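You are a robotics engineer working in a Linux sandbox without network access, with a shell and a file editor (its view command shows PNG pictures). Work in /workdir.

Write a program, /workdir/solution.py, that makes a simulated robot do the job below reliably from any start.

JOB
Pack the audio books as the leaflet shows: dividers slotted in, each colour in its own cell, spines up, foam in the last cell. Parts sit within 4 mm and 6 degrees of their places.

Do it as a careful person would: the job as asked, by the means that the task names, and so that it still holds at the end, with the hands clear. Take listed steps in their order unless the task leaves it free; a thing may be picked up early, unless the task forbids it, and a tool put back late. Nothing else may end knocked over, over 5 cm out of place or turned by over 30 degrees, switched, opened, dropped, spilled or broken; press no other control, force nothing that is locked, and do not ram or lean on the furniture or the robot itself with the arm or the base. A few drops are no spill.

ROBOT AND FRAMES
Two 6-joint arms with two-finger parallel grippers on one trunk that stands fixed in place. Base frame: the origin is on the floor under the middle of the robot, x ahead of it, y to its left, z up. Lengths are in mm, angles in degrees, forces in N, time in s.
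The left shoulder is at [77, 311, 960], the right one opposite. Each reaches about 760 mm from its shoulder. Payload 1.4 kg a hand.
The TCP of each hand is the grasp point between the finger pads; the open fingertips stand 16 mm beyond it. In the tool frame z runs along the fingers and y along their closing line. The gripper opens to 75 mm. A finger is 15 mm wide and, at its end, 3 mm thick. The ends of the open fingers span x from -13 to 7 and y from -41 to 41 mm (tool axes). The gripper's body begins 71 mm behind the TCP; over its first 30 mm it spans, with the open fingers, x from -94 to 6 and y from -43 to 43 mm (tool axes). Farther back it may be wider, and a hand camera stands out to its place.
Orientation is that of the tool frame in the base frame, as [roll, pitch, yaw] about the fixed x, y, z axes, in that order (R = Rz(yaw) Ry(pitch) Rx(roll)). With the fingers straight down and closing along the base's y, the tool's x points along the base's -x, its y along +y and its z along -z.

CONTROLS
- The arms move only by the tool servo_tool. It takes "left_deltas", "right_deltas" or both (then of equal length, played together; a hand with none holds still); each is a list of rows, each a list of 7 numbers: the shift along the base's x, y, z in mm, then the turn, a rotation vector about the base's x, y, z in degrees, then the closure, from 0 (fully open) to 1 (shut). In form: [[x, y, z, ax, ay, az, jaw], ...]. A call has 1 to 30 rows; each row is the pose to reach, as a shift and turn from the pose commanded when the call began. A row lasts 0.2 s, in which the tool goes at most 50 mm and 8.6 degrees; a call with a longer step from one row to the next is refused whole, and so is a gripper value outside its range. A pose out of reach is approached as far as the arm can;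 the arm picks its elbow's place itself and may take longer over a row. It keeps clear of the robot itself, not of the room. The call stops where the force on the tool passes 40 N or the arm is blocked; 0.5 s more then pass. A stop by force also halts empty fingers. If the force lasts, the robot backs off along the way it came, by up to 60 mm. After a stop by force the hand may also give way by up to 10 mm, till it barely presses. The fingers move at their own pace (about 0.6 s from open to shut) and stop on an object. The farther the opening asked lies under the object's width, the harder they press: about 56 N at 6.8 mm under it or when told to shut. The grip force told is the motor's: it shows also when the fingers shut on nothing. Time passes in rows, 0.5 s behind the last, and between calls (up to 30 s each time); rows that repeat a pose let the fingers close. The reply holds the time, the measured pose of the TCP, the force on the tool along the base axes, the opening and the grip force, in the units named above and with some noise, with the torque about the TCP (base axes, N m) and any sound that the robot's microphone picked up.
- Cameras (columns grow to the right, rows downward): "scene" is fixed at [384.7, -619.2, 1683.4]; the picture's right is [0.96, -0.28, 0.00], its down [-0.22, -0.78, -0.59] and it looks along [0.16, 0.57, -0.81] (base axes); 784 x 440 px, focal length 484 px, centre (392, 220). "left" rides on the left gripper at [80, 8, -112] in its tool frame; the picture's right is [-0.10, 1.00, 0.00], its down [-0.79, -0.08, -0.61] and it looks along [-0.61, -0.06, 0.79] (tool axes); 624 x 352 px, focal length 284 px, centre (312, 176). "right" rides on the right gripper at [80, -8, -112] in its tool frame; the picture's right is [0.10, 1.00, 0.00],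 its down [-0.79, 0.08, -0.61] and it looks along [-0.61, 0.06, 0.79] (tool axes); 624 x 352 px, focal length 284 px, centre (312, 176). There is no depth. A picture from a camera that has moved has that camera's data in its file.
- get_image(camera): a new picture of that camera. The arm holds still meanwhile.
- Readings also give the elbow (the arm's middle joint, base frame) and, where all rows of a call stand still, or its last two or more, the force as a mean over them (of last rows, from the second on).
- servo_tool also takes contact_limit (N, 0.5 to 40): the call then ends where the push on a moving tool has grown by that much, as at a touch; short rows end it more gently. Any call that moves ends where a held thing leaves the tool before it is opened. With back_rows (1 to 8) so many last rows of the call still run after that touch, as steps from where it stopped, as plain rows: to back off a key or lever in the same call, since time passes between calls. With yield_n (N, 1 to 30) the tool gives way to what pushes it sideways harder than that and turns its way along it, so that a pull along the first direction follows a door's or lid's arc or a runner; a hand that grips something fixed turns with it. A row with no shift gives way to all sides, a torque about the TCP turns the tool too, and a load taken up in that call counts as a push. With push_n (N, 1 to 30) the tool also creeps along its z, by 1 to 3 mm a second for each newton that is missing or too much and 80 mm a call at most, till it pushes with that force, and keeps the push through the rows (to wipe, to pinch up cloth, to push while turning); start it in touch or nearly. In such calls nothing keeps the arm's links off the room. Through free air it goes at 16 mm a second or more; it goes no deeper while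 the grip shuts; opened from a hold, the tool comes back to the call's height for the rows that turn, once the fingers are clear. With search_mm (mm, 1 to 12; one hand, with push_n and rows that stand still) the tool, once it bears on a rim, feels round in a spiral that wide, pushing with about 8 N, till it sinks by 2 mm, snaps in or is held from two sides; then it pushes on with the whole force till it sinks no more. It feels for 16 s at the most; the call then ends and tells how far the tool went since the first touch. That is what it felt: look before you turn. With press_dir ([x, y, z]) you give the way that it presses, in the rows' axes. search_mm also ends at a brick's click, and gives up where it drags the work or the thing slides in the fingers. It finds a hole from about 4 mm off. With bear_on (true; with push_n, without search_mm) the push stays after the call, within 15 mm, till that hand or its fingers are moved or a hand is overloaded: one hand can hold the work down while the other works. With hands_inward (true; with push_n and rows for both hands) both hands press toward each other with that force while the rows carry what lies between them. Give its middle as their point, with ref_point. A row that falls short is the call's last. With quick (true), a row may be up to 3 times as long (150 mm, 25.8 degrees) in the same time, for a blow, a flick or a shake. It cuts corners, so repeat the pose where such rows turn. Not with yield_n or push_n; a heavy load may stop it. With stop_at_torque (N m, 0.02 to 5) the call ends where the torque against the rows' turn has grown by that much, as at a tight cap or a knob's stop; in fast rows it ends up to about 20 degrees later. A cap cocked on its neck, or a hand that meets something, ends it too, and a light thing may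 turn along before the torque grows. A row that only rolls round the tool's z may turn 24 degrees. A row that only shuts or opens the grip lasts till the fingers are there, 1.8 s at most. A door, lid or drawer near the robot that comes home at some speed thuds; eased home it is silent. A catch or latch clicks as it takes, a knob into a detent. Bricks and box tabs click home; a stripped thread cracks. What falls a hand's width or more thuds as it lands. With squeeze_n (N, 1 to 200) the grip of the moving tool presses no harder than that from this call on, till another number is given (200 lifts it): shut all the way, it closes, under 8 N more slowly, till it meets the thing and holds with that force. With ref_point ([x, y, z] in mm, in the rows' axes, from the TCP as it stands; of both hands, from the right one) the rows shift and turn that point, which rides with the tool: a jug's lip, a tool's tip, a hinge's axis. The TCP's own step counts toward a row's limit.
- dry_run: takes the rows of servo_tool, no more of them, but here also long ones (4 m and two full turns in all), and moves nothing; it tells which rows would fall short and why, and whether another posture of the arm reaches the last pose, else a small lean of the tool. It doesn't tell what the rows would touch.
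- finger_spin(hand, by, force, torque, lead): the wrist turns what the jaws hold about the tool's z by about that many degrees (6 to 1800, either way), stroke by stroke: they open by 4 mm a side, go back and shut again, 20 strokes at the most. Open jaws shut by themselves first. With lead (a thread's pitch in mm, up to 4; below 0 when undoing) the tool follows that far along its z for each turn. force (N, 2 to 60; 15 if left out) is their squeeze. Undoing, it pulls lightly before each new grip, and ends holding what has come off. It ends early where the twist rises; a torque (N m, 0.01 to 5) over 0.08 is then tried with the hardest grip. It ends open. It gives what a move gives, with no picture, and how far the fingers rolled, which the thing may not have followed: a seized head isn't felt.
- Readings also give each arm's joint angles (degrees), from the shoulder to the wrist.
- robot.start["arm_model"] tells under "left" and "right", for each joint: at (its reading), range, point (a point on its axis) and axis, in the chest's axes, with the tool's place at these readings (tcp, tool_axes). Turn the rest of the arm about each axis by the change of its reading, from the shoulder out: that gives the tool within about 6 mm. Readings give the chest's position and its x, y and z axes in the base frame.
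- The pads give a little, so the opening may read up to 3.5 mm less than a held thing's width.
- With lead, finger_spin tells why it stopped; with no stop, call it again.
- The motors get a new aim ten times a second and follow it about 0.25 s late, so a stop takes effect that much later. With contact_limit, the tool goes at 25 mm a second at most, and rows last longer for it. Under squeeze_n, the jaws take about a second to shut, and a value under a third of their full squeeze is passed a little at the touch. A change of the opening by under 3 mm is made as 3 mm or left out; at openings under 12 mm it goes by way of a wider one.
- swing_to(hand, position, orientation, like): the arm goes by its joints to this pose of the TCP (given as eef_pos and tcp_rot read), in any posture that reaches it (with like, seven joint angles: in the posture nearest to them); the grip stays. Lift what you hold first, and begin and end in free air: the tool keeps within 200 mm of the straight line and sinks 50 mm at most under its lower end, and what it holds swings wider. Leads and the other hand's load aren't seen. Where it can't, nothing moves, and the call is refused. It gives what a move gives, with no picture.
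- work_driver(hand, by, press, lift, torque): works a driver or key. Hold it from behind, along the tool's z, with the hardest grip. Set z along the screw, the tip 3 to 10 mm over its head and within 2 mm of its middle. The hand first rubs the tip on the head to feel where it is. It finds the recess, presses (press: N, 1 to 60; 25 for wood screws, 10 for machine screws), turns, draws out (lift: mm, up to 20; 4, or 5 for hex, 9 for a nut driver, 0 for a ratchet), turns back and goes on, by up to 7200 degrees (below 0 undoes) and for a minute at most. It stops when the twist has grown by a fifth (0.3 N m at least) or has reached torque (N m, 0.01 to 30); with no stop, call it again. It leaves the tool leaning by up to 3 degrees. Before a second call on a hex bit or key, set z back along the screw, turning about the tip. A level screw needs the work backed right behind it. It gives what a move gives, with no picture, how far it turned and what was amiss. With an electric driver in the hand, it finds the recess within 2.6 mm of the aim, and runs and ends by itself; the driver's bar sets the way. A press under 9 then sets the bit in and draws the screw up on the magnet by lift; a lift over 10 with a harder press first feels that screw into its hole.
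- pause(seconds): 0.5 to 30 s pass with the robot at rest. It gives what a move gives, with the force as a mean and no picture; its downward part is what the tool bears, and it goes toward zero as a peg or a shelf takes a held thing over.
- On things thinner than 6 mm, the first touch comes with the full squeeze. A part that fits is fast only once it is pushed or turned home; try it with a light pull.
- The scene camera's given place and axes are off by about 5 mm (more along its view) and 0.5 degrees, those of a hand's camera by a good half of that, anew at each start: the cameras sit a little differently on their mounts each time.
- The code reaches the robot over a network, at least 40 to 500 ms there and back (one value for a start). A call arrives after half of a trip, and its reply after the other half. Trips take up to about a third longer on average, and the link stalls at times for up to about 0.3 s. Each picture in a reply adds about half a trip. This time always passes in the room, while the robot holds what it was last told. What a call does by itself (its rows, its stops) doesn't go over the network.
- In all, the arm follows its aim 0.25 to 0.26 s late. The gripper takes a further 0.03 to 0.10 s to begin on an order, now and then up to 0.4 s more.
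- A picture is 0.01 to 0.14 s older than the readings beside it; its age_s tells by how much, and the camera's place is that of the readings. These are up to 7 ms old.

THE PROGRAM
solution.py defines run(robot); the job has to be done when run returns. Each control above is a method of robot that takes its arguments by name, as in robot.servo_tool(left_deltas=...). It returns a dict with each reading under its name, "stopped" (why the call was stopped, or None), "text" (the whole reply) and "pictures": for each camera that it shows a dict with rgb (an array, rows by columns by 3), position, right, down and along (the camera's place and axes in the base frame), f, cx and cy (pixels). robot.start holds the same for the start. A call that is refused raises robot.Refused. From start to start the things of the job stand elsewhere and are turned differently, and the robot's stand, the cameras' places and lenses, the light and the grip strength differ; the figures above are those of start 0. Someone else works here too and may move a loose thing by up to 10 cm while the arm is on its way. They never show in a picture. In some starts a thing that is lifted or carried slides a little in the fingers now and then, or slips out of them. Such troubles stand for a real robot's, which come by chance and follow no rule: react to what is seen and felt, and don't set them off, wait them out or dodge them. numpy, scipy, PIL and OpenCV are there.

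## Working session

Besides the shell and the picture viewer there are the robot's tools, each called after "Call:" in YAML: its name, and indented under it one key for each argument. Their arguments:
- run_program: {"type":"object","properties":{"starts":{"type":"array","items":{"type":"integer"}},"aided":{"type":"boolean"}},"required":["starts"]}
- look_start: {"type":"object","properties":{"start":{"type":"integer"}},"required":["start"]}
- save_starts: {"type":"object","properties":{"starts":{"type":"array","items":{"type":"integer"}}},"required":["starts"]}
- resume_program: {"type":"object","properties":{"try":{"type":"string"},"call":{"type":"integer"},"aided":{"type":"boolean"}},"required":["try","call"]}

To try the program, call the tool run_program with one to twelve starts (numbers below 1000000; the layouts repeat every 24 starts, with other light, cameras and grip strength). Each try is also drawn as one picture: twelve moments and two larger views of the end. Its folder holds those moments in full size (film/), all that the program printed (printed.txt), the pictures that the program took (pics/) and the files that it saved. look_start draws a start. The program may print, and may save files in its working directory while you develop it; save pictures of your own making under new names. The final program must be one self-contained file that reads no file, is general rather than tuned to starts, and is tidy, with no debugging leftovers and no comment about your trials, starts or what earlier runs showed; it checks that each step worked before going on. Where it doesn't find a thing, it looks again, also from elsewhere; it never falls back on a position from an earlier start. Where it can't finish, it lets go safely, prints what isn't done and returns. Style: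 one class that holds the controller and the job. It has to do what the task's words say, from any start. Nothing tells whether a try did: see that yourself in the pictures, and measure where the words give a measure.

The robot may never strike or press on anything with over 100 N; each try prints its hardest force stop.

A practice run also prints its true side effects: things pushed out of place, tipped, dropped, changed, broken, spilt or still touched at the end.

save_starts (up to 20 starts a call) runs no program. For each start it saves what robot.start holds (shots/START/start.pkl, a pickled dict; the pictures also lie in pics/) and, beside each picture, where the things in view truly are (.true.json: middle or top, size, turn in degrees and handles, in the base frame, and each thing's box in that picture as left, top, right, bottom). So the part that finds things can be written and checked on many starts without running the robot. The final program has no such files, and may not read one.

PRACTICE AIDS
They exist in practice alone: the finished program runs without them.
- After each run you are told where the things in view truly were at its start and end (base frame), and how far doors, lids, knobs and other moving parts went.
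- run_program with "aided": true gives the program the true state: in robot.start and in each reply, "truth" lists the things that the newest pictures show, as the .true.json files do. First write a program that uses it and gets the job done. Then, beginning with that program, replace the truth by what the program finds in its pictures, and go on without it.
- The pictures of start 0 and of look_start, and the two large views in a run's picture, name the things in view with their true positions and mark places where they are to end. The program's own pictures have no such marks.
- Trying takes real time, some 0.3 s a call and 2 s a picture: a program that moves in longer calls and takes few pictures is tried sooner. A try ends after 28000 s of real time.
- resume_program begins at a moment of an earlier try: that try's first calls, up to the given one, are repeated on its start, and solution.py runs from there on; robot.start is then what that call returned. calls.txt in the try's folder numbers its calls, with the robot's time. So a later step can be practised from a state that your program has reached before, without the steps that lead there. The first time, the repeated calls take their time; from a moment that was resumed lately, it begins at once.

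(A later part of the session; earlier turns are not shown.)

```bash
cd /workdir && cat src/d_move.py src/e_box.py src/f_take.py
```

```text
    # ------------------------------------------------------------ moving

    PLAY = np.array([0.2, 0.86, 0.47, 0.36, 0.35, 0.28])  # how far a moving joint trails its command
    SAG = np.array([0, -0.14, 0, -0.1, 0, 0])
    JITTER = np.array([0.14, 0.3, 0.6, 0.54, 0.26, 0.26])  # smaller steps get only a part of the lead

    def send(self, arm, aims, pace=40.0, **options):
        """Runs through commanded poses in straight lines. Returns False if one was out of reach."""
        rows, last = [], arm.command
        for aim in aims:
            step = offset(last, aim).reshape(2, 3)
            count = int(np.max(np.linalg.norm(step, axis=1) / (pace, min(7.5, pace / 2)))) + 1
            rows += [moved(last, *step * k / count) for k in range(1, count + 1)]
            last = aim
        rows.append(last)
        for first in range(0, len(rows), 30):
            batch = rows[first:first + 30]
            reply = self.robot.servo_tool(**self.deltas(arm, batch), **options)
            for each in self.arms:
                self.take_reading(each, reply)
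            short = "as far as" in reply["text"]
            arm.command = arm.reading if short or reply["stopped"] else batch[-1]
            load = self.load(arm)
            if load and ("left the tool" in reply["text"] or arm.width < 0.4 * arm.held):
                self.lose(load)
                raise Trouble(f"the {load.name} slipped out of the fingers")
            if reply["stopped"]:
                raise Trouble(f"the {arm.name} hand ran into something")
            if short:
                return False
        return True

    @staticmethod
    def deltas(arm, poses):
        closure = np.clip(1 - arm.opening / OPENING, 0, 1)
        rows = [[*offset(arm.command, each), closure] for each in poses]
        return {arm.name + "_deltas": np.round(rows, 3).tolist()}

    def drive(self, arm, aims, pace=40.0):
        """Takes the hand through poses as they are read. Each joint is led by as much as it trails."""
        commands, last = [], arm.reading
        for aim in aims:
            rates = self.jacobian(arm, self.solve(arm, aim)[0])
            steps = np.linalg.lstsq(rates, offset(last, aim), rcond=None)[0]
            lead = rates @ (self.SAG + self.PLAY * np.clip(steps / self.JITTER, -1, 1)) + arm.trim
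            commands += [moved(each, lead[:3], lead[3:]) for each in (last, aim)]
            last = aim
        return self.send(arm, commands, pace)

    def shift(self, arm, step, pace=8.0):
        self.drive(arm, [moved(arm.reading, step)], pace)

    def set_jaws(self, arm, opening, **options):
        arm.opening = opening
        self.send(arm, [arm.command], **options)

    def travel(self, arm, goal, opening=OPENING):
        """Goes to a true pose: up to a safe height, across, and down. An empty hand takes this opening."""
        if not self.load(arm):
            arm.opening = opening
        start, end = arm.reading, self.as_read(arm, goal)
        aims = [end]
        if np.abs(offset(start, end) * (1, 1, 0, 2, 2, 2)).max() > 22:
            rise = self.headroom(arm, self.frame(arm)), self.headroom(arm, goal)
            aims = [moved(aim, (0, 0, up)) for aim, up in zip((start, end), rise) if up > 5] + aims
        self.drive(arm, aims)

    def headroom(self, arm, hand):
        """How far this pose has to be raised for the hand and its load to pass over everything."""
        points = hand_hulls(arm.opening)
        points += [apply(self.relative(part, arm), corners(part.shape)) for part in self.family(arm)[1:]]
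        return CRUISE - apply(hand, np.vstack(points))[:, 2].min()

    def rise(self, arm):
        """Goes straight up to the safe height."""
        height = self.headroom(arm, self.frame(arm))
        if height > 0:
            self.shift(arm, (0, 0, height + 5), pace=12)

    def settle(self, arm, goal, across, other, point=(0, 0, 0)):
        """Corrects the hand in free air till a point of it is near its place: across the fingers, and otherwise."""
        target = self.as_read(arm, goal)
        for _ in range(9):
            miss = np.abs(apply(inverse(target) @ arm.reading, point) - point)
            if np.all(miss < (other, across, other)) and np.abs(offset(arm.reading, target)[3:]).max() < 0.6:
                return
            self.drive(arm, [target], pace=8)
            arm.trim = np.clip(arm.trim + 0.15 * offset(arm.reading, target), *np.outer((-1, 1), np.repeat((2, 0.3), 3)))
        if miss.max() > 8:
            raise Trouble(f"the {arm.name} hand doesn't get to its place")

    def glide(self, arm, goals, pace=5.0):
        """Goes through true poses. Returns by how much the hand stays over the last one."""
        correction = self.as_read(arm, goals[-1]) @ inverse(goals[-1])
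        self.drive(arm, [correction @ goal for goal in goals], pace)
        return self.frame(arm)[2, 3] - goals[-1][2, 3]

    def push(self, arm, goal, tolerance=0.0, point=(0, 0, 0), tries=4, pace=5.0):
        """Goes to a pose against resistance: each try adds to the command what is still missing."""
        target = self.as_read(arm, goal)
        for _ in range(tries):
            step = offset(arm.reading, target)
            self.send(arm, [moved(arm.command, step[:3], step[3:])], pace)
            if np.all(np.abs(apply(arm.reading, point) - apply(target, point)) < tolerance):
                break

    def wiggle(self, arm, point, shift, turn, sink):
        """Circles and turns about a point of the hand, wider and wider, while bearing down."""
        centre, aims = apply(arm.reading, point), []
        for k in range(1, 15):
            size, angle = min(k / 10, (14 - k) / 2, 1), k * 2 * np.pi / 5
            step = (size * shift * np.cos(angle), size * shift * np.sin(angle), -sink * min(k / 3, 1))
            swivel = (0, 0, size * turn * np.sin(k * np.pi / 2))
            aims.append(pose(centre + step, swivel) @ pose(-centre) @ arm.reading)
        self.drive(arm, aims)

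    def can_run(self, arm, goals):
        """Asks the robot whether the hand can pass through these true poses."""
        correction = arm.reading @ inverse(self.frame(arm))
        reply = self.robot.dry_run(**self.deltas(arm, [correction @ goal for goal in goals]))
        return "short" not in reply["text"]

    def room_for(self, hand, opening, ignored):
        """The least distance from a hand at this pose to the table and to all things but one."""
        points = apply(hand, hand_points(opening))
        room = points[:, 2].min() - TABLE
        points = points[points[:, 2] < CRUISE + 30]
        for thing in self.standing():
            if thing is not ignored and len(points):
                local = apply(inverse(self.frame(thing)), points)[:, None]
                gaps = np.maximum(thing.shape[:, 0] - local, local - thing.shape[:, 1])
                room = min(room, gaps.max(2).min())
        return room

    def other(self, arm):
        return self.arms[arm is self.arms[0]]

    def nearest_arm(self, point):
        return min(self.arms, key=lambda arm: (bool(self.load(arm)), np.linalg.norm(arm.pivots[0, :2] - point[:2])))

    def within_reach(self, arm, hand):
        """This pose in the air, drawn as much nearer as the arm needs."""
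        for _ in range(20):
            if self.reaches(arm, hand):
                break
            inward = (arm.pivots[0] - hand[:3, 3]) * (1, 1, 0)
            sink = 4 * (self.headroom(arm, hand) < -30)
            hand = moved(hand, 10 * inward / np.linalg.norm(inward) - (0, 0, sink))
        return hand

    def look_from(self, arm, hand):
        self.travel(arm, self.within_reach(arm, hand))
        return self.snap(arm.camera)

    def look_at(self, arm, point, turn=0.0, distance=300.0):
        """A picture of a place, with the hand turned aside from the arm's direction."""
        x, y = point[:2] - arm.pivots[0, :2]
        tilt = np.clip((np.hypot(x, y) - 430) / 8, 0, 35) + abs(turn) / 5
        hand = hand_pose((*point[:2], TABLE + 25), np.degrees(np.arctan2(y, x)) + turn, tilt)
        hand = hand @ pose((0.42 * distance - 80, 0, 112 - 0.91 * distance))
        return self.look_from(arm, moved(hand, (0, 0, max(self.headroom(arm, hand) + 20, 0))))

    def stand_by(self, arm, spot=(0, 0)):
        """Takes a hand to the side of the box, from where its camera watches the other one work at this spot."""
        x, y, _ = apply(self.frame(self.box), (spot[0], 0.6 * spot[1], 0))
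        post = self.within_reach(arm, hand_pose((x, y + arm.side * 228, TABLE + 235), -arm.side * 88, 32))
        if np.abs(offset(self.frame(arm), post)).max() > 25:
            self.travel(arm, post)

    def park(self, arm):
        self.travel(arm, hand_pose((270, arm.side * 440, 1000)))

    def back_off(self):
        """Takes both hands straight up, out of whatever they are in."""
        for arm in self.arms:
            if self.load(arm) is self.box is not None:
                self.lose(self.box)
            if arm.opening == 0 and not self.load(arm):
                self.set_jaws(arm, min(max(arm.width, arm.held) + 16, OPENING))
            self.rise(arm)

    def persist(self, step, *arguments, tries=4):
        """Runs a step, and after trouble backs off and runs it again."""
        for attempt in range(1, tries + 1):
            try:
                if attempt > 1:
                    self.back_off()
                return step(*arguments)
            except Trouble as trouble:
                if attempt == tries:
                    raise
                print("Trying again:", trouble)

    # ------------------------------------------------------------ bringing the box within reach

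    def work_place(self):
        """Between the racks, as near the robot and its middle as the room there allows."""
        left, right = (self.ground(rack) for rack in self.racks)
        spare = RACK_HALF[1] + BOX_HALF[1] + 18
        return np.array([max((left[0] + right[0]) / 2 - 45, 410), np.clip(0, right[1] + spare, left[1] - spare), 0])

    def box_route(self, goal):
        """Poses that take the box to the goal, clear of other things and no farther out than it stands."""
        start, count = self.ground(self.box), 4000
        shares = np.sort(self.random.uniform(size=(count, 2, 1)), axis=1)
        detours = self.random.normal(size=(count, 2, 3)) * (35, 30, 15) * np.linspace(0, 1.3, count)[:, None, None]
        nodes = [np.tile(start, (count, 1)), *(start + shares * (goal - start) + detours).swapaxes(0, 1),
                 np.tile(goal, (count, 1))]
        ways = np.concatenate([np.linspace(a, b, 8, axis=1) for a, b in zip(nodes, nodes[1:])], axis=1)
        gaps = np.min([clearance(ways, BOX_HALF, self.ground(thing), footprint(thing.shape))
                       for thing in self.standing() if thing.parent is None and thing is not self.box], axis=0)
        turn = np.radians(ways[..., 2])
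        extent = np.abs(np.cos(turn)) * BOX_HALF[0] + np.abs(np.sin(turn)) * BOX_HALF[1]
        far, near = ways[..., 0] + extent, ways[..., 0] - extent
        beyond = np.maximum(far - np.maximum(far[:, :1], far[:, -1:] + 40),
                            np.minimum(near[:, :1], near[:, -1:]) - near)
        lengths = np.linalg.norm(np.diff(ways, axis=1) * (1, 1, 2), axis=2)
        tolls = 1 + np.maximum(30 - gaps, 0) ** 2 / 50 + np.maximum(beyond, 0) ** 2 / 10
        best = np.sum(tolls[:, 1:] * lengths, axis=1).argmin()
        run = np.r_[0, np.cumsum(lengths[best])]
        marks = np.linspace(0, run[-1], int(run[-1] / 35) + 2)
        route = np.transpose([np.interp(marks, run, column) for column in ways[best].T])
        return [pose((x, y, TABLE), (0, 0, yaw)) for x, y, yaw in route]

    def wall_grip(self, poses):
        """The hand and its grip on a wall with which the box gets farthest along these poses."""
        middle = np.array(BOX_HALF) - (WALL + LINER) / 2
        spots = [(x, side * middle[1], 0) for x in (-75, -25, 25, 75) for side in (-1, 1)]
        spots += [(side * middle[0], y, 90) for y in (-58, -20, 20, 58) for side in (-1, 1)]
        options = []
        for arm, (x, y, way), back in itertools.product(self.arms, spots, (0, 180)):
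            for tilt in (10, 20, 30, 38, 45):
                grip = hand_pose((x, y, RIM - 24 + finger_drop(tilt)), way + back, tilt)
                if self.load(arm) or not self.reaches(arm, moved(poses[0] @ grip, (0, 0, 55))):
                    continue
                steps = len(list(itertools.takewhile(
                    lambda place: self.reaches(arm, moved(place @ grip, (0, 0, 25))), poses)))
                options.append((steps - tilt / 60 - np.hypot(x, y) / 100, steps, arm, grip))
        for _, steps, arm, grip in sorted(options, key=lambda option: -option[0])[:40]:
            hands = [place @ grip for place in poses[:steps]]
            if (steps > 1 and min(self.room_for(hand, 44, self.box) for hand in hands[::2] + hands[-1:]) > 5
                    and self.can_run(arm, [moved(hands[0], (0, 0, 55)), *hands, moved(hands[-1], (0, 0, 55))])):
                return arm, grip, steps
        raise Trouble("no wall of the box can be gripped")

    def bring_box(self):
        """Slides the box to the work place, with as many grips as that takes."""
        goal = self.work_place()
        for _ in range(6):
            if self.box.lost:
                self.find_again(self.box)
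            if abs(self.ground(self.box)[2]) > 90 and self.label_side is None:
                self.reframe(self.box, pose(turn=(0, 0, 180)))
            near_enough = (9, 9, 3) if len(self.family(self.box)) == 1 else (25, 30, 10)
            if np.all(np.abs(self.ground(self.box) - goal) < near_enough):
                return
            poses = self.box_route(goal)
            arm, grip, steps = self.wall_grip(poses)
            self.park(self.other(arm))
            self.slide_box(arm, grip, poses[:steps])
        raise Trouble("the box can't be brought within reach")

    def slide_box(self, arm, grip, poses):
        self.travel(arm, moved(poses[0] @ grip, (0, 0, 55)), 44)
        self.check(self.snap(arm.camera), self.box)
        hand = self.frame(self.box) @ grip
        self.settle(arm, moved(hand, (0, 0, 34)), 3, 4)
        if self.glide(arm, [hand]) > 12 or not abs(self.close(arm) - WALL - LINER) < 4:
            self.lose(self.box)
            raise Trouble("the fingers missed the box's wall")
        self.attach(self.box, arm)
        grip, middle = inverse(self.box.place), self.box.place[:3, 3]
        for place in poses[1:]:
            self.push(arm, place @ grip, 4, middle, tries=5 if place is poses[-1] else 1, pace=10)
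        x, y, yaw = self.ground(self.box)
        self.reset(self.box, None, pose((x, y, TABLE), (0, 0, yaw)), STANDING * 7)
        self.drive(arm, [arm.reading])
        self.set_jaws(arm, 44)
        self.shift(arm, (0, 0, 60), pace=15)
        self.check(self.look_from(arm, hand_pose((x - 90, y + arm.side * 40, TABLE + 215), -arm.side * 10, 12)), self.box)

    def read_label(self):
        """Notes on which end of the box its grey label is: -1 for the one that faces the robot."""
        self.bring_box()
        arm = self.arms[0]
        self.stand_by(self.other(arm))
        x, y, yaw = self.ground(self.box)
        view = self.look_from(arm, hand_pose((x - 120, y + 20, TABLE + 170), yaw, 8))
        self.check(view, self.box)
        warmth = []
        for ys in (np.linspace(-35, 35, 15), np.r_[-80:-58:3, 58:80:3]):
            points = [(-BOX_HALF[0], y, z) for y in ys for z in range(26, 40, 3)]
            pixels = project(view, apply(self.relative(self.box, arm.camera), points))
            warmth.append(np.median(look_up(hue(view.rgb).sum(2)[None], pixels)))
        self.label_side = -1 if warmth[0] < warmth[1] - 0.2 else 1

    # ------------------------------------------------------------ taking parts

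    def close(self, arm, squeeze=200):
        """Shuts the fingers and returns the width of what is between them."""
        self.set_jaws(arm, 0, squeeze_n=squeeze)
        arm.held = arm.width
        return arm.width

    def packing_slack(self, arm, part, grip):
        """The arm's slack on the way into the part's place with this grip."""
        way = self.way_in(part, arm)
        places = moved(way.over, (0, 0, 15)), way.level[-1], self.goal(part, arm)
        return min(self.slack(arm, self.frame(self.box) @ place @ grip) for place in places)

    def choose_grip(self, part):
        """The plainest grip on the part where it is. One that also serves for packing it is preferred."""
        place, options, best = self.frame(part), [], None
        for arm, (along, tilt) in itertools.product(self.arms, SPOTS[part.kind]):
            slack = self.packing_slack(arm, part, face_grip(part.kind, along, tilt)[0])
            for turn, lean in itertools.product((0, 180), (0, -12, 12, -22, 22, -30, 30, -38, 38)):
                serves = slack > -2 and (part.kind != "foam" or abs(lean) < 20)
                cost = tilt + 2 * abs(lean) + (8 * max(7 - slack, 0) if serves else 150)
                options.append(Record(arm=arm, along=along, tilt=tilt, lean=lean, serves=serves, cost=cost,
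                                      turn=pose(turn=(0, 0, turn))))
        for option in sorted(options, key=lambda option: option.cost):
            if best and option.cost >= best.cost:
                break
            option.grip, option.opening = face_grip(part.kind, option.along, option.tilt, option.lean)
            hand = place @ option.turn @ option.grip
            slack = self.slack(option.arm, hand) if hand[2, 2] < -0.4 else -1
            if slack > 0:
                slack = min(slack, self.slack(option.arm, moved(hand, (0, 0, 90))) + 2)
            if slack > 0:
                room = self.room_for(hand, option.opening, part)
                option.cost += 8 * max(7 - slack, 0) + 10 * max(2.5 - room, 0)
                if room > 0 and (not best or option.cost < best.cost):
                    best = option
        return best

    def take(self, part):
        """Picks a part up. It is held fit for packing, or else it is set down within easier reach."""
        choice = self.choose_grip(part)
        if choice is None:
            self.lose(part)
            raise Trouble(f"the {part.name} can't be gripped where it is")
        arm = choice.arm
        self.reframe(part, choice.turn)
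        self.stand_by(self.other(arm), part.spot)
        self.come_over(arm, part, choice.grip, choice.opening)
        self.grip_faces(arm, part, choice)
        self.rise(arm)
        if not choice.serves:
            self.set_down(part)

    def come_over(self, arm, part, grip, opening):
        """Measures a part from close by and lowers the open fingers around it."""
        self.travel(arm, moved(self.frame(part) @ grip, (0, 0, 55)), opening)
        in_rack = part.parent in self.racks
        self.loosen(part, (0.5, 0.3, 0.1, 0.3, 0.1, 0.2) if in_rack else (2, 2, 1, 1, 0.5, 1))
        view = self.snap(arm.camera)
        if in_rack:
            self.check(view, part.parent)
        else:
            self.measure(view, self.standing())
        if part.match < 0.3:
            self.lose(part)
            raise Trouble(f"the {part.name} isn't where it was")
        hand = self.frame(part) @ grip
        self.settle(arm, moved(hand, (0, 0, BITE + 7)), 1.8, 3)
        if self.glide(arm, [hand]) > 8:
            self.lose(part)
            raise Trouble(f"the fingers don't get down to the {part.name}")

    def grip_faces(self, arm, part, choice):
        thickness = SIZES[part.kind][1]
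        if not 0.3 * thickness < self.close(arm, 12 if part.kind == "foam" else 200) < thickness + 3:
            self.lose(part)
            raise Trouble(f"the fingers missed the {part.name}")
        self.attach(part, arm)
        hand = inverse(part.place)
        tilt = np.degrees(np.arctan2(hand[0, 2], np.hypot(hand[1, 2], hand[2, 2])))
        spread = np.array([0.7, 0.25, 0.7, 0.3, 0.5, 0.2]) + abs(choice.lean) / 38 * np.array([3, 0.5, 6, 3, 3, 1])
        self.reset(part, arm, inverse(hand_pose(hand[:3, 3] * (1, 0, 1), 0, tilt)), spread, axes=[1, 3, 5])

    def set_down(self, part):
        """Stands the part in a hand on the bare table beside the box or behind it."""
        arm, grip = part.parent, self.relative(part.parent, part)
        if part.kind in DIVIDERS:
            return
        x, y, _ = self.ground(self.box)
        spots = np.array([(x + ahead, y + aside, 0) for ahead in range(-60, 230, 10) for aside in range(-170, 171, 10)])
        left, right = (self.ground(rack)[1] for rack in self.racks)
        gaps = np.min([clearance(spots, footprint(part.shape), self.ground(thing), footprint(thing.shape))
                       for thing in self.standing() if thing.parent is None], axis=0)
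        costs = np.linalg.norm(spots[:, :2] - arm.pivots[0, :2], axis=1) - 6 * np.minimum(gaps, 32)
        free = (gaps > 20) & (right + RACK_HALF[1] < spots[:, 1]) & (spots[:, 1] < left - RACK_HALF[1])
        places = (pose((*spot[:2], TABLE)) for spot in spots[free][np.argsort(costs[free])])
        place = next((place for place in places if self.reaches(arm, moved(place @ grip, (0, 0, 40)))), None)
        if place is None:
            raise Trouble(f"there is no room to set the {part.name} down")
        self.travel(arm, moved(place @ grip, (0, 0, CRUISE - TABLE)))
        self.watch(part)
        hand = place @ self.relative(arm, part)
        self.settle(arm, moved(hand, (0, 0, 15)), 3, 4)
        self.glide(arm, [moved(hand, (0, 0, -2))], pace=3)
        x, y, yaw = self.ground(part)
        self.reset(part, None, pose((x, y, TABLE), (0, 0, yaw)), STANDING * 4)
        self.set_jaws(arm, SIZES[part.kind][1] + 22)
        self.rise(arm)
```

```bash
cd /workdir && cat src/g_put.py src/h_job.py src/z_dev.py
```

```text
    # ------------------------------------------------------------ putting parts in

    def goal(self, part, arm=None):
        """A part's place in the box. The comb's x axis points away from the hand that packs it."""
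        turn = -90 * (arm or self.arms[0]).side if part.kind == "comb" else 0
        return pose((*part.spot, FLOOR), (0, 0, turn))

    def way_in(self, part, arm):
        """The poses in the box that a part goes through.

        It comes slanting, so that its near lower corner enters first. Then that corner is
        drawn against the near side and the part is levelled, which brings the far corner in.
        """
        half, rim, tall = SIZES[part.kind][0] / 2, RIM - FLOOR, SIZES["cassette"][2]
        upper, lower = part.lanes

        def at(inward, aside, height, slant):
            return self.goal(part, arm) @ pose((inward - half, aside, height), (0, -slant, 0)) @ pose((half, 0, 0))

        if part.kind in DIVIDERS:
            slant = np.degrees(9 / half)
            return Record(over=at(1, 0, rim + 16, slant), aim=at(1, 0, rim + 4, slant), across=0.5,
                          corner=[at(1, 0, rim - 9, slant)],
                          level=[at(-1.5, 0, rim - 9, slant), at(-1.5, 0, rim - 13, 0)])
        return Record(over=at(5, upper, tall + 16, 8), aim=at(5, upper, tall + 5, 8), across=1.0,
                      corner=[at(5, upper, tall - 5, 8), at(5, lower, rim + 6, 8), at(5, lower, rim - 12, 8)],
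                      level=[at(-4, lower, rim - 12, 8), at(-4, lower, rim - 24, 0)])

    def hand_for(self, part, place):
        """The hand's pose that brings the part it holds to this place in the box."""
        return self.frame(self.box) @ place @ self.relative(part.parent, part)

    def depths(self, part):
        """How far the near and the far end of a part's lower edge are below the box's rim."""
        half = SIZES[part.kind][0] / 2
        return RIM - apply(self.relative(part, self.box), [(-half, 0, 0), (half, 0, 0)])[:, 2]

    def views_of_box(self, arm):
        """Measures the box from the side and with the working hand's camera, and returns both views."""
        self.loosen(self.box, STANDING * 0.5)
        side, own = self.snap(self.other(arm).camera), self.snap(arm.camera)
        self.check(side, self.box)
        self.fit(own, self.family(self.box))
        return side, own

    def watch(self, part, slide=2.0):
        """Measures the box and the part in the hand, with the hand's own camera and from the side."""
        arm = part.parent
        play, pivot = np.array([1, 0.02, 1, 0.03, 0.8, 0.03]), self.relative(arm, part)[:3, 3]
        self.loosen(part, slide * play, pivot)
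        for view in self.views_of_box(arm)[::-1]:
            if not self.fit(view, [part]) >= MATCH:
                self.fit_loosely(view, [part], [(part, 8 * play, pivot)])

    def put_in(self, part):
        arm, divider = part.parent, part.kind in DIVIDERS
        way = self.way_in(part, arm)

        def follow(places, pace=4.0):
            self.glide(arm, [self.hand_for(part, place) for place in places], pace)

        def corner():
            return apply(self.relative(part, arm), (-SIZES[part.kind][0] / 2, 0, 0))

        self.stand_by(self.other(arm), part.spot)
        self.travel(arm, self.hand_for(part, way.over))
        self.watch(part)
        self.settle(arm, self.hand_for(part, way.aim), way.across, 1.5, corner())
        follow(way.corner)
        if self.depths(part)[0] < 4.5:
            self.wiggle(arm, corner(), 3, 0, 7)
        self.watch(part, slide=1.0)
        if self.depths(part)[0] < 4:
            raise Trouble(f"the {part.name} caught on the rim")
        follow(way.level, pace=3)
        self.watch(part, slide=1.0)
        if divider and self.depths(part).min() < 6:
            self.wiggle(arm, corner(), 1, 1.2, 6)
            self.watch(part, slide=1.0)
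        if self.depths(part).min() < (5 if divider else 14):
            raise Trouble(f"the far end of the {part.name} doesn't go in")
        self.lower(part)

    def lower(self, part):
        """Lowers a part as far as the fingers have room, and works it free where it catches."""
        arm, place = part.parent, self.goal(part, part.parent) @ pose((0, 0, 1))
        tips = apply(place @ self.relative(arm, part), hand_hulls(0)[0])[:, 2].min()
        if part.kind not in DIVIDERS:
            level = RIM if abs(part.lanes[1]) > 3 else FLOOR + SIZES["cassette"][2]
            place = moved(place, (0, 0, max(level + 3 - tips, 0)))
        for _ in range(3):
            if self.glide(arm, [self.hand_for(part, place)]) < 4:
                break
            self.wiggle(arm, np.zeros(3), 2.5, 0.5, 6)
        self.watch(part, slide=1.0)
        if RIM - place[2, 3] - self.depths(part).min() > 14:
            raise Trouble(f"the {part.name} doesn't go down")

    def let_go(self, part):
        arm = part.parent
        self.reset(part, self.box, self.goal(part, arm), np.zeros(6))
        self.set_jaws(arm, SIZES[part.kind][1] + 13)
        self.shift(arm, (0, 0, 60), pace=12)
        self.inspect(part, arm)

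    def inspect(self, part, arm):
        """Measures how a part sits in the box. One whose end rests on the rim is lost."""
        goal, half = self.goal(part, arm), SIZES[part.kind][0] / 2
        self.reset(part, self.box, goal, (1, 1, 2.5, 1.5, 1.5, 0.4))
        side, own = self.views_of_box(arm)
        seated = [self.fit(view, [part], least=np.inf) for view in (side, own)]
        kept, tilted = (self.mean.copy(), self.covariance.copy()), []
        for end in (-1, 1):
            turn = (0, end * np.degrees(np.arcsin((RIM - FLOOR) / 2 / half)), 0)
            self.reset(part, self.box, goal @ pose((end * half, 0, 0), turn) @ pose((-end * half, 0, 0)),
                       (4, 1, 3, 1.5, 3, 0.4))
            tilted.append(self.fit(side, [part], least=np.inf))
        part.place, (self.mean, self.covariance), part.match = goal, kept, np.fmax(*seated)
        if not part.match > 0.3 or np.fmax(*tilted) > max(seated[0], 0.35) + 0.12:
            self.lose(part)

    def sits(self, part):
        """Whether a part is in its place, whichever of its ends points where."""
        if part.lost or part.parent in self.arms:
            return False
        place = inverse(self.goal(part)) @ self.relative(part, self.box)
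        middle = np.array([0, 0, SIZES[part.kind][2] / 2])
        aligned = np.abs(np.diag(place)[:3]).min() > np.cos(np.radians(7))
        return aligned and place[2, 2] > 0 and np.all(np.abs(apply(place, middle) - middle) < (4, 3.5, 5.5))

    def press(self, part, arm):
        """Pushes on the top of a part with the shut fingers."""
        for along, tilt in SPOTS[part.kind]:
            top = hand_pose((along / 2, 0, SIZES[part.kind][2] + finger_drop(tilt)), 0, tilt)
            hand = self.frame(self.box) @ self.goal(part, arm) @ top
            if self.reaches(arm, moved(hand, (0, 0, 45))):
                break
        self.travel(arm, moved(hand, (0, 0, 45)), 4)
        self.settle(arm, moved(hand, (0, 0, 28)), 1.5, 3)
        self.glide(arm, [moved(hand, (0, 0, -8))], pace=3)
        self.shift(arm, (0, 0, 60), pace=12)
        self.inspect(part, arm)

    # ------------------------------------------------------------ the job

    def packing_order(self):
        """The parts in the leaflet's order, each with its spot in the box.

        The first cassette of a pair is set against one side of its cell to leave room for the second.
        """
        crosses = sorted((part for part in self.parts if part.kind == "cross"),
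                         key=lambda part: -self.ground(part)[1])
        order = [part for part in self.parts if part.kind == "comb"] + crosses
        for part, y in zip(order, (0, PITCH, 0, -PITCH)):
            part.spot = np.array([0, y])
        way = -self.label_side
        for row, x in ((BACK_ROW, 58), (FRONT_ROW, -58)):
            for colour, y in zip(row, PITCH * np.array([1.5, 0.5, -0.5, -1.5])):
                pair = [part for part in self.parts if part.colour == colour]
                plans = ((-10.3, 5, 5), (8.5, 1.7, -1.5)) if len(pair) == 2 else ((0, 0, 0),)
                for part, (aside, *lanes) in zip(pair, plans):
                    part.spot, part.lanes = way * np.array([x, y + aside]), way * np.array(lanes)
                order += pair
        return order

    def pack(self, part):
        """Takes a part from wherever it is to its place, and checks that it sits there."""
        for rack in self.racks:
            if rack.lost:
                self.find_again(rack)
        if self.box.lost:
            self.bring_box()
        if part.lost:
            self.search(part)
        if self.sits(part):
            self.attach(part, self.box)
            return
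        for _ in range(2):
            if part.parent not in self.arms:
                self.take(part)
        if part.parent not in self.arms:
            raise Trouble(f"no grip on the {part.name} serves for packing it")
        arm = part.parent
        self.put_in(part)
        self.let_go(part)
        if not (part.lost or self.sits(part)):
            self.press(part, arm)
        if not self.sits(part):
            self.lose(part)
            raise Trouble(f"the {part.name} doesn't sit in its place")

    def run(self):
        try:
            self.survey()
            self.persist(self.read_label, tries=6)
            for part in self.packing_order():
                self.persist(self.pack, part, tries=10)
            print("The box is packed.")
        except Trouble as trouble:
            print("Not done:", trouble)
        for arm in self.arms:
            self.park(arm)


def run(robot):
    Packer(robot).run()


# ---- dev hooks
import pickle,sys,types,time,os,traceback,gzip
np.set_printoptions(precision=1,suppress=True,linewidth=200)
_m=types.ModuleType('packer_rec');sys.modules['packer_rec']=_m;_m.Record=Record;Record.__module__='packer_rec'
_n=[0,0,0];_snap=Packer.snap;_fit=Packer.fit;_refine=Packer.refine;_last=[]
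def _snap2(self,camera):
    v=_snap(self,camera);_n[0]+=1;v.id=_n[0];return v
def _refine2(self,*a):
    r=_refine(self,*a);_last.append(r);return r
def _save(view):
    if not hasattr(view,'saved'):
        view.saved=1;cv2.imwrite(f'view{view.id:03d}.png',np.dstack([view.rgb[...,::-1].astype(np.uint8),255-view.hidden.astype(np.uint8)]))
    return Record(**{k_:v for k_,v in view.__dict__.items() if k_ in('camera','focal','centre','id','eye')})
def _st(self): return {k_:v for k_,v in self.__dict__.items() if k_!='robot'}
def _fit2(self,view,things,*a,**k):
    _n[1]+=1
    with gzip.open(f'fit{_n[1]:03d}.pkl','wb',1) as f: pickle.dump((_st(self),_save(view),things,a,k),f)
    _last.clear();m=_fit(self,view,things,*a,**k);r=max(_last,key=lambda r:r.score) if _last else None
    print(f'      fit {_n[1]} view {view.id} {view.camera.name} {things[0].kind}x{len(things)} m={m:.2f}',f'z={np.linalg.norm(r.guess):.1f}' if hasattr(r,'guess') else '')
    return m
Packer.snap=_snap2;Packer.fit=_fit2;Packer.refine=_refine2
def _after(name,text):
    old=getattr(Packer,name)
    def new(self,*a,**k):
        r=old(self,*a,**k);t=text(self,r,*a,**k)
        if t: print(t)
        return r
    setattr(Packer,name,new)
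def _held(s,arm):
    p=s.load(arm)
    if p is None or p is s.box: return ''
    h=SIZES[p.kind][0]/2;return ' '.join(map(str,apply(s.relative(p,s.box),[(-h,0,0),(h,0,0)])))
_after('watch',lambda s,r,p,**k:f'   seen {_held(s,p.parent)} in hand {twist(s.relative(p.parent,p))} #{s.robot.n}')
for _w in('settle','wiggle','glide','shift'): _after(_w,lambda s,r,arm,*a,_w=_w,**k:_held(s,arm) and f'   {_w} {_held(s,arm)} #{s.robot.n}')
_after('inspect',lambda s,r,p,arm:f'INSPECT {p.name} m={p.match:.2f} {twist(inverse(s.goal(p,arm))@s.relative(p,s.box))} {s.sits(p)} #{s.robot.n}')
_after('choose_grip',lambda s,r,p:f'GRIP {p.name} '+(f'{r.arm.name} along={r.along} tilt={r.tilt} lean={r.lean} serves={r.serves} cost={r.cost:.0f} #{s.robot.n}' if r else 'none'))
_after('close',lambda s,r,arm,*a:f'   closed {r}')
_after('come_over',lambda s,r,arm,p,g,o:f'   over m={p.match:.2f} {twist(inverse(g)@s.relative(arm,p))}')
_after('wall_grip',lambda s,r,poses:f'WALL {r[0].name} {twist(r[1])} {r[2]}/{len(poses)} from {s.ground(s.box)} #{s.robot.n}')
_after('read_label',lambda s,r:f'LABEL {s.label_side} box {s.ground(s.box)} #{s.robot.n}')
_after('survey',lambda s,r:f'SURVEY box {s.ground(s.box)} foam {s.ground(s.foam)} {s.foam.match:.2f} '+' '.join(p.colour[:3] for p in s.parts))
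_after('best_place',lambda s,r,v,t,*a,**k:f'   place {t.kind} {r[0][:2,3]} {heading(r[0]):.0f} {r[1]:.2f}')
_after('locate',lambda s,r,p,*a:f'FOUND {r} {p.name} {twist(s.frame(p))} m={p.match:.2f}')
_drive=Packer.drive
def _drive2(s,arm,aims,pace=40.):
    r=_drive(s,arm,aims,pace)
    if sys._getframe(1).f_code.co_name=='settle': print('      try',twist(inverse(aims[-1])@arm.reading),arm.trim)
    return r
Packer.drive=_drive2
def _dump(s,r,part,centre):
    _n[2]+=1
    with gzip.open(f'search{_n[2]:02d}.pkl','wb',1) as f: pickle.dump((_st(s),[_save(v) for v in r],part,centre,s.robot.truth),f)
    return f'SEARCH {_n[2]} {part.name} {centre}'
_after('search_views',_dump)
class _Tap:
    def __init__(s,r): s.r=r;s.start=r.start;s.Refused=r.Refused;s.n=0;s.truth=None
    def __getattr__(s,name):
        def call(**k):
            rep=getattr(s.r,name)(**k);s.n+=1;s.truth=rep.get('truth',s.truth)
            if name=='servo_tool':
                odd=[l for l in rep['text'].split('\n') if not l.startswith(('clock','left_','right_','chest','stops so far')) and 'allow a turn' not in l]
                if odd or rep['stopped']: print('   !! call',s.n,rep['clock'],' | '.join(odd)[:170],[rep[a+'_eef_pos'] for a in('left','right') if a+'_deltas' in k])
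            return rep
        return call
def _main(P): P.run()
#EXTRA
def run(robot):
    with open('log.txt','w',buffering=1) as f:
        old=sys.stdout;sys.stdout=f
        try: _main(Packer(_Tap(robot)))
        except Exception: traceback.print_exc(file=f)
        finally: sys.stdout=old
```

Call:
run_program:
  starts: [2,5,13,20]
  aided: true

```text
start 2: the program ran to its end; ended at 746 s after 438 calls; force stops 0; side effects: none; picture: runs/015_start2/film.png
truly, at the start (base frame, mm): cassette box middle [597.0, 65.0, 768.0], turned -87.0 degrees; comb divider middle [495.0, 441.0, 770.0], turned 0.0 degrees; cross divider middle [495.0, 481.0, 770.0], turned 0.0 degrees; cross divider middle [495.0, -282.0, 770.0], turned 0.0 degrees; cross divider middle [495.0, -322.0, 770.0], turned 0.0 degrees; boxed cassette middle [429.0, -155.0, 781.0], turned -90.0 degrees; boxed cassette middle [561.0, 394.0, 781.0], turned -90.0 degrees; boxed cassette middle [561.0, -235.0, 781.0], turned -90.0 degrees; boxed cassette middle [561.0, 354.0, 781.0], turned -90.0 degrees; boxed cassette middle [429.0, -195.0, 781.0], turned -90.0 degrees; boxed cassette middle [429.0, 394.0, 781.0], turned -90.0 degrees; boxed cassette middle [429.0, -235.0, 781.0], turned -90.0 degrees; boxed cassette middle [561.0, 314.0, 781.0], turned -90.0 degrees; boxed cassette middle [429.0, 354.0, 781.0], turned -90.0 degrees; boxed cassette middle [561.0, -155.0, 781.0], turned -90.0 degrees; boxed cassette middle [429.0, -115.0, 781.0], turned -90.0 degrees
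truly, at the end (base frame, mm): cassette box middle [448.0, 20.0, 768.0], turned -90.0 degrees; comb divider middle [449.0, 21.0, 773.0], turned -89.0 degrees; cross divider middle [489.0, 478.0, 770.0], turned 0.0 degrees; cross divider middle [449.0, 20.0, 773.0], turned 0.0 degrees; cross divider middle [515.0, -357.0, 745.0], turned 1.0 degrees; boxed cassette middle [429.0, -161.0, 782.0], turned -90.0 degrees; boxed cassette middle [507.0, 74.0, 784.0], turned -89.0 degrees; boxed cassette middle [505.0, 48.0, 784.0], turned -89.0 degrees; boxed cassette middle [549.0, 352.0, 781.0], turned -90.0 degrees; boxed cassette middle [431.0, -196.0, 781.0], turned -90.0 degrees; boxed cassette middle [430.0, 393.0, 781.0], turned -90.0 degrees; boxed cassette middle [424.0, -285.0, 768.0], turned -66.0 degrees; boxed cassette middle [507.0, -47.0, 784.0], turned -89.0 degrees; boxed cassette middle [419.0, 358.0, 782.0], turned -90.0 degrees; boxed cassette middle [390.0, 89.0, 784.0], turned -90.0 degrees; boxed cassette middle [417.0, -141.0, 792.0], turned -90.0 degrees

start 5: the program ran to its end; ended at 856 s after 443 calls; force stops 0; side effects: none; picture: runs/015_start5/film.png
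truly, at the start (base frame, mm): cassette box middle [635.0, 62.0, 768.0], turned -108.0 degrees; comb divider middle [495.0, 442.0, 770.0], turned 0.0 degrees; cross divider middle [495.0, 482.0, 770.0], turned 0.0 degrees; cross divider middle [495.0, -282.0, 770.0], turned 0.0 degrees; cross divider middle [495.0, -322.0, 770.0], turned 0.0 degrees; boxed cassette middle [429.0, -155.0, 781.0], turned -90.0 degrees; boxed cassette middle [561.0, 395.0, 781.0], turned -90.0 degrees; boxed cassette middle [561.0, -235.0, 781.0], turned -90.0 degrees; boxed cassette middle [561.0, 355.0, 781.0], turned -90.0 degrees; boxed cassette middle [429.0, -195.0, 781.0], turned -90.0 degrees; boxed cassette middle [429.0, 395.0, 781.0], turned -90.0 degrees; boxed cassette middle [429.0, -235.0, 781.0], turned -90.0 degrees; boxed cassette middle [561.0, 315.0, 781.0], turned -90.0 degrees; boxed cassette middle [429.0, 355.0, 781.0], turned -90.0 degrees; boxed cassette middle [561.0, -155.0, 781.0], turned -90.0 degrees; boxed cassette middle [429.0, -115.0, 781.0], turned -90.0 degrees
truly, at the end (base frame, mm): cassette box middle [452.0, 22.0, 768.0], turned -89.0 degrees; comb divider middle [452.0, 22.0, 773.0], turned -88.0 degrees; cross divider middle [509.0, 498.0, 756.0], turned -4.0 degrees; cross divider middle [452.0, 23.0, 773.0], turned 1.0 degrees; cross divider middle [485.0, -353.0, 745.0], turned 0.0 degrees; boxed cassette middle [428.0, -156.0, 781.0], turned -90.0 degrees; boxed cassette middle [510.0, 76.0, 784.0], turned -89.0 degrees; boxed cassette middle [507.0, 50.0, 784.0], turned -88.0 degrees; boxed cassette middle [555.0, 381.0, 768.0], turned -114.0 degrees; boxed cassette middle [419.0, -205.0, 785.0], turned -90.0 degrees; boxed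 cassette middle [426.0, 394.0, 781.0], turned -90.0 degrees; boxed cassette middle [429.0, -234.0, 781.0], turned -90.0 degrees; boxed cassette middle [510.0, -14.0, 757.0], turned 81.0 degrees; boxed cassette middle [440.0, 360.0, 782.0], turned -90.0 degrees; boxed cassette middle [392.0, 90.0, 784.0], turned -89.0 degrees; boxed cassette middle [423.0, -97.0, 781.0], turned -89.0 degrees

start 13: the program ran to its end; ended at 720 s after 405 calls; force stops 0; side effects: none; picture: runs/015_start13/film.png
truly, at the start (base frame, mm): cassette box middle [621.0, 90.0, 768.0], turned 93.0 degrees; comb divider middle [495.0, 442.0, 770.0], turned 0.0 degrees; cross divider middle [495.0, 482.0, 770.0], turned 0.0 degrees; cross divider middle [495.0, -282.0, 770.0], turned 0.0 degrees; cross divider middle [495.0, -322.0, 770.0], turned 0.0 degrees; boxed cassette middle [429.0, -155.0, 781.0], turned -90.0 degrees; boxed cassette middle [561.0, 395.0, 781.0], turned -90.0 degrees; boxed cassette middle [561.0, -235.0, 781.0], turned -90.0 degrees; boxed cassette middle [561.0, 355.0, 781.0], turned -90.0 degrees; boxed cassette middle [429.0, -195.0, 781.0], turned -90.0 degrees; boxed cassette middle [429.0, 395.0, 781.0], turned -90.0 degrees; boxed cassette middle [429.0, -235.0, 781.0], turned -90.0 degrees; boxed cassette middle [561.0, 315.0, 781.0], turned -90.0 degrees; boxed cassette middle [429.0, 355.0, 781.0], turned -90.0 degrees; boxed cassette middle [561.0, -155.0, 781.0], turned -90.0 degrees; boxed cassette middle [429.0, -115.0, 781.0], turned -90.0 degrees
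truly, at the end (base frame, mm): cassette box middle [452.0, 21.0, 768.0], turned 91.0 degrees; comb divider middle [451.0, 21.0, 773.0], turned -89.0 degrees; cross divider middle [493.0, 456.0, 770.0], turned 0.0 degrees; cross divider middle [451.0, 22.0, 773.0], turned 1.0 degrees; cross divider middle [494.0, -320.0, 770.0], turned 0.0 degrees; boxed cassette middle [432.0, -155.0, 781.0], turned -90.0 degrees; boxed cassette middle [395.0, -30.0, 784.0], turned -89.0 degrees; boxed cassette middle [394.0, -8.0, 784.0], turned -89.0 degrees; boxed cassette middle [546.0, 328.0, 781.0], turned -90.0 degrees; boxed cassette middle [424.0, -195.0, 781.0], turned -90.0 degrees; boxed cassette middle [425.0, 369.0, 781.0], turned -90.0 degrees; boxed cassette middle [429.0, -236.0, 781.0], turned -90.0 degrees; boxed cassette middle [392.0, 91.0, 784.0], turned -90.0 degrees; boxed cassette middle [429.0, 328.0, 781.0], turned -90.0 degrees; boxed cassette middle [510.0, -48.0, 784.0], turned -90.0 degrees; boxed cassette middle [429.0, -116.0, 781.0], turned -90.0 degrees

start 20: the program ran to its end; ended at 923 s after 422 calls; force stops 0; side effects: none; picture: runs/015_start20/film.png
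truly, at the start (base frame, mm): cassette box middle [611.0, 52.0, 768.0], turned -90.0 degrees; comb divider middle [495.0, 442.0, 770.0], turned 0.0 degrees; cross divider middle [495.0, 482.0, 770.0], turned 0.0 degrees; cross divider middle [495.0, -282.0, 770.0], turned 0.0 degrees; cross divider middle [495.0, -322.0, 770.0], turned 0.0 degrees; boxed cassette middle [429.0, -155.0, 781.0], turned -90.0 degrees; boxed cassette middle [561.0, 395.0, 781.0], turned -90.0 degrees; boxed cassette middle [561.0, -235.0, 781.0], turned -90.0 degrees; boxed cassette middle [561.0, 355.0, 781.0], turned -90.0 degrees; boxed cassette middle [429.0, -195.0, 781.0], turned -90.0 degrees; boxed cassette middle [429.0, 395.0, 781.0], turned -90.0 degrees; boxed cassette middle [429.0, -235.0, 781.0], turned -90.0 degrees; boxed cassette middle [561.0, 315.0, 781.0], turned -90.0 degrees; boxed cassette middle [429.0, 355.0, 781.0], turned -90.0 degrees; boxed cassette middle [561.0, -155.0, 781.0], turned -90.0 degrees; boxed cassette middle [429.0, -115.0, 781.0], turned -90.0 degrees
truly, at the end (base frame, mm): cassette box middle [455.0, 23.0, 768.0], turned -89.0 degrees; comb divider middle [454.0, 23.0, 773.0], turned -89.0 degrees; cross divider middle [494.0, 481.0, 770.0], turned 0.0 degrees; cross divider middle [455.0, 23.0, 773.0], turned 1.0 degrees; cross divider middle [504.0, -314.0, 770.0], turned 0.0 degrees; boxed cassette middle [417.0, -156.0, 781.0], turned -90.0 degrees; boxed cassette middle [511.0, 79.0, 784.0], turned -88.0 degrees; boxed cassette middle [510.0, 50.0, 784.0], turned -89.0 degrees; boxed cassette middle [558.0, 354.0, 781.0], turned -90.0 degrees; boxed cassette middle [419.0, -196.0, 781.0], turned -90.0 degrees; boxed cassette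 middle [421.0, 421.0, 768.0], turned -110.0 degrees; boxed cassette middle [444.0, -247.0, 795.0], turned -90.0 degrees; boxed cassette middle [515.0, -47.0, 784.0], turned -89.0 degrees; boxed cassette middle [422.0, 358.0, 782.0], turned -90.0 degrees; boxed cassette middle [395.0, 90.0, 784.0], turned -89.0 degrees; boxed cassette middle [435.0, -116.0, 781.0], turned -90.0 degrees
```

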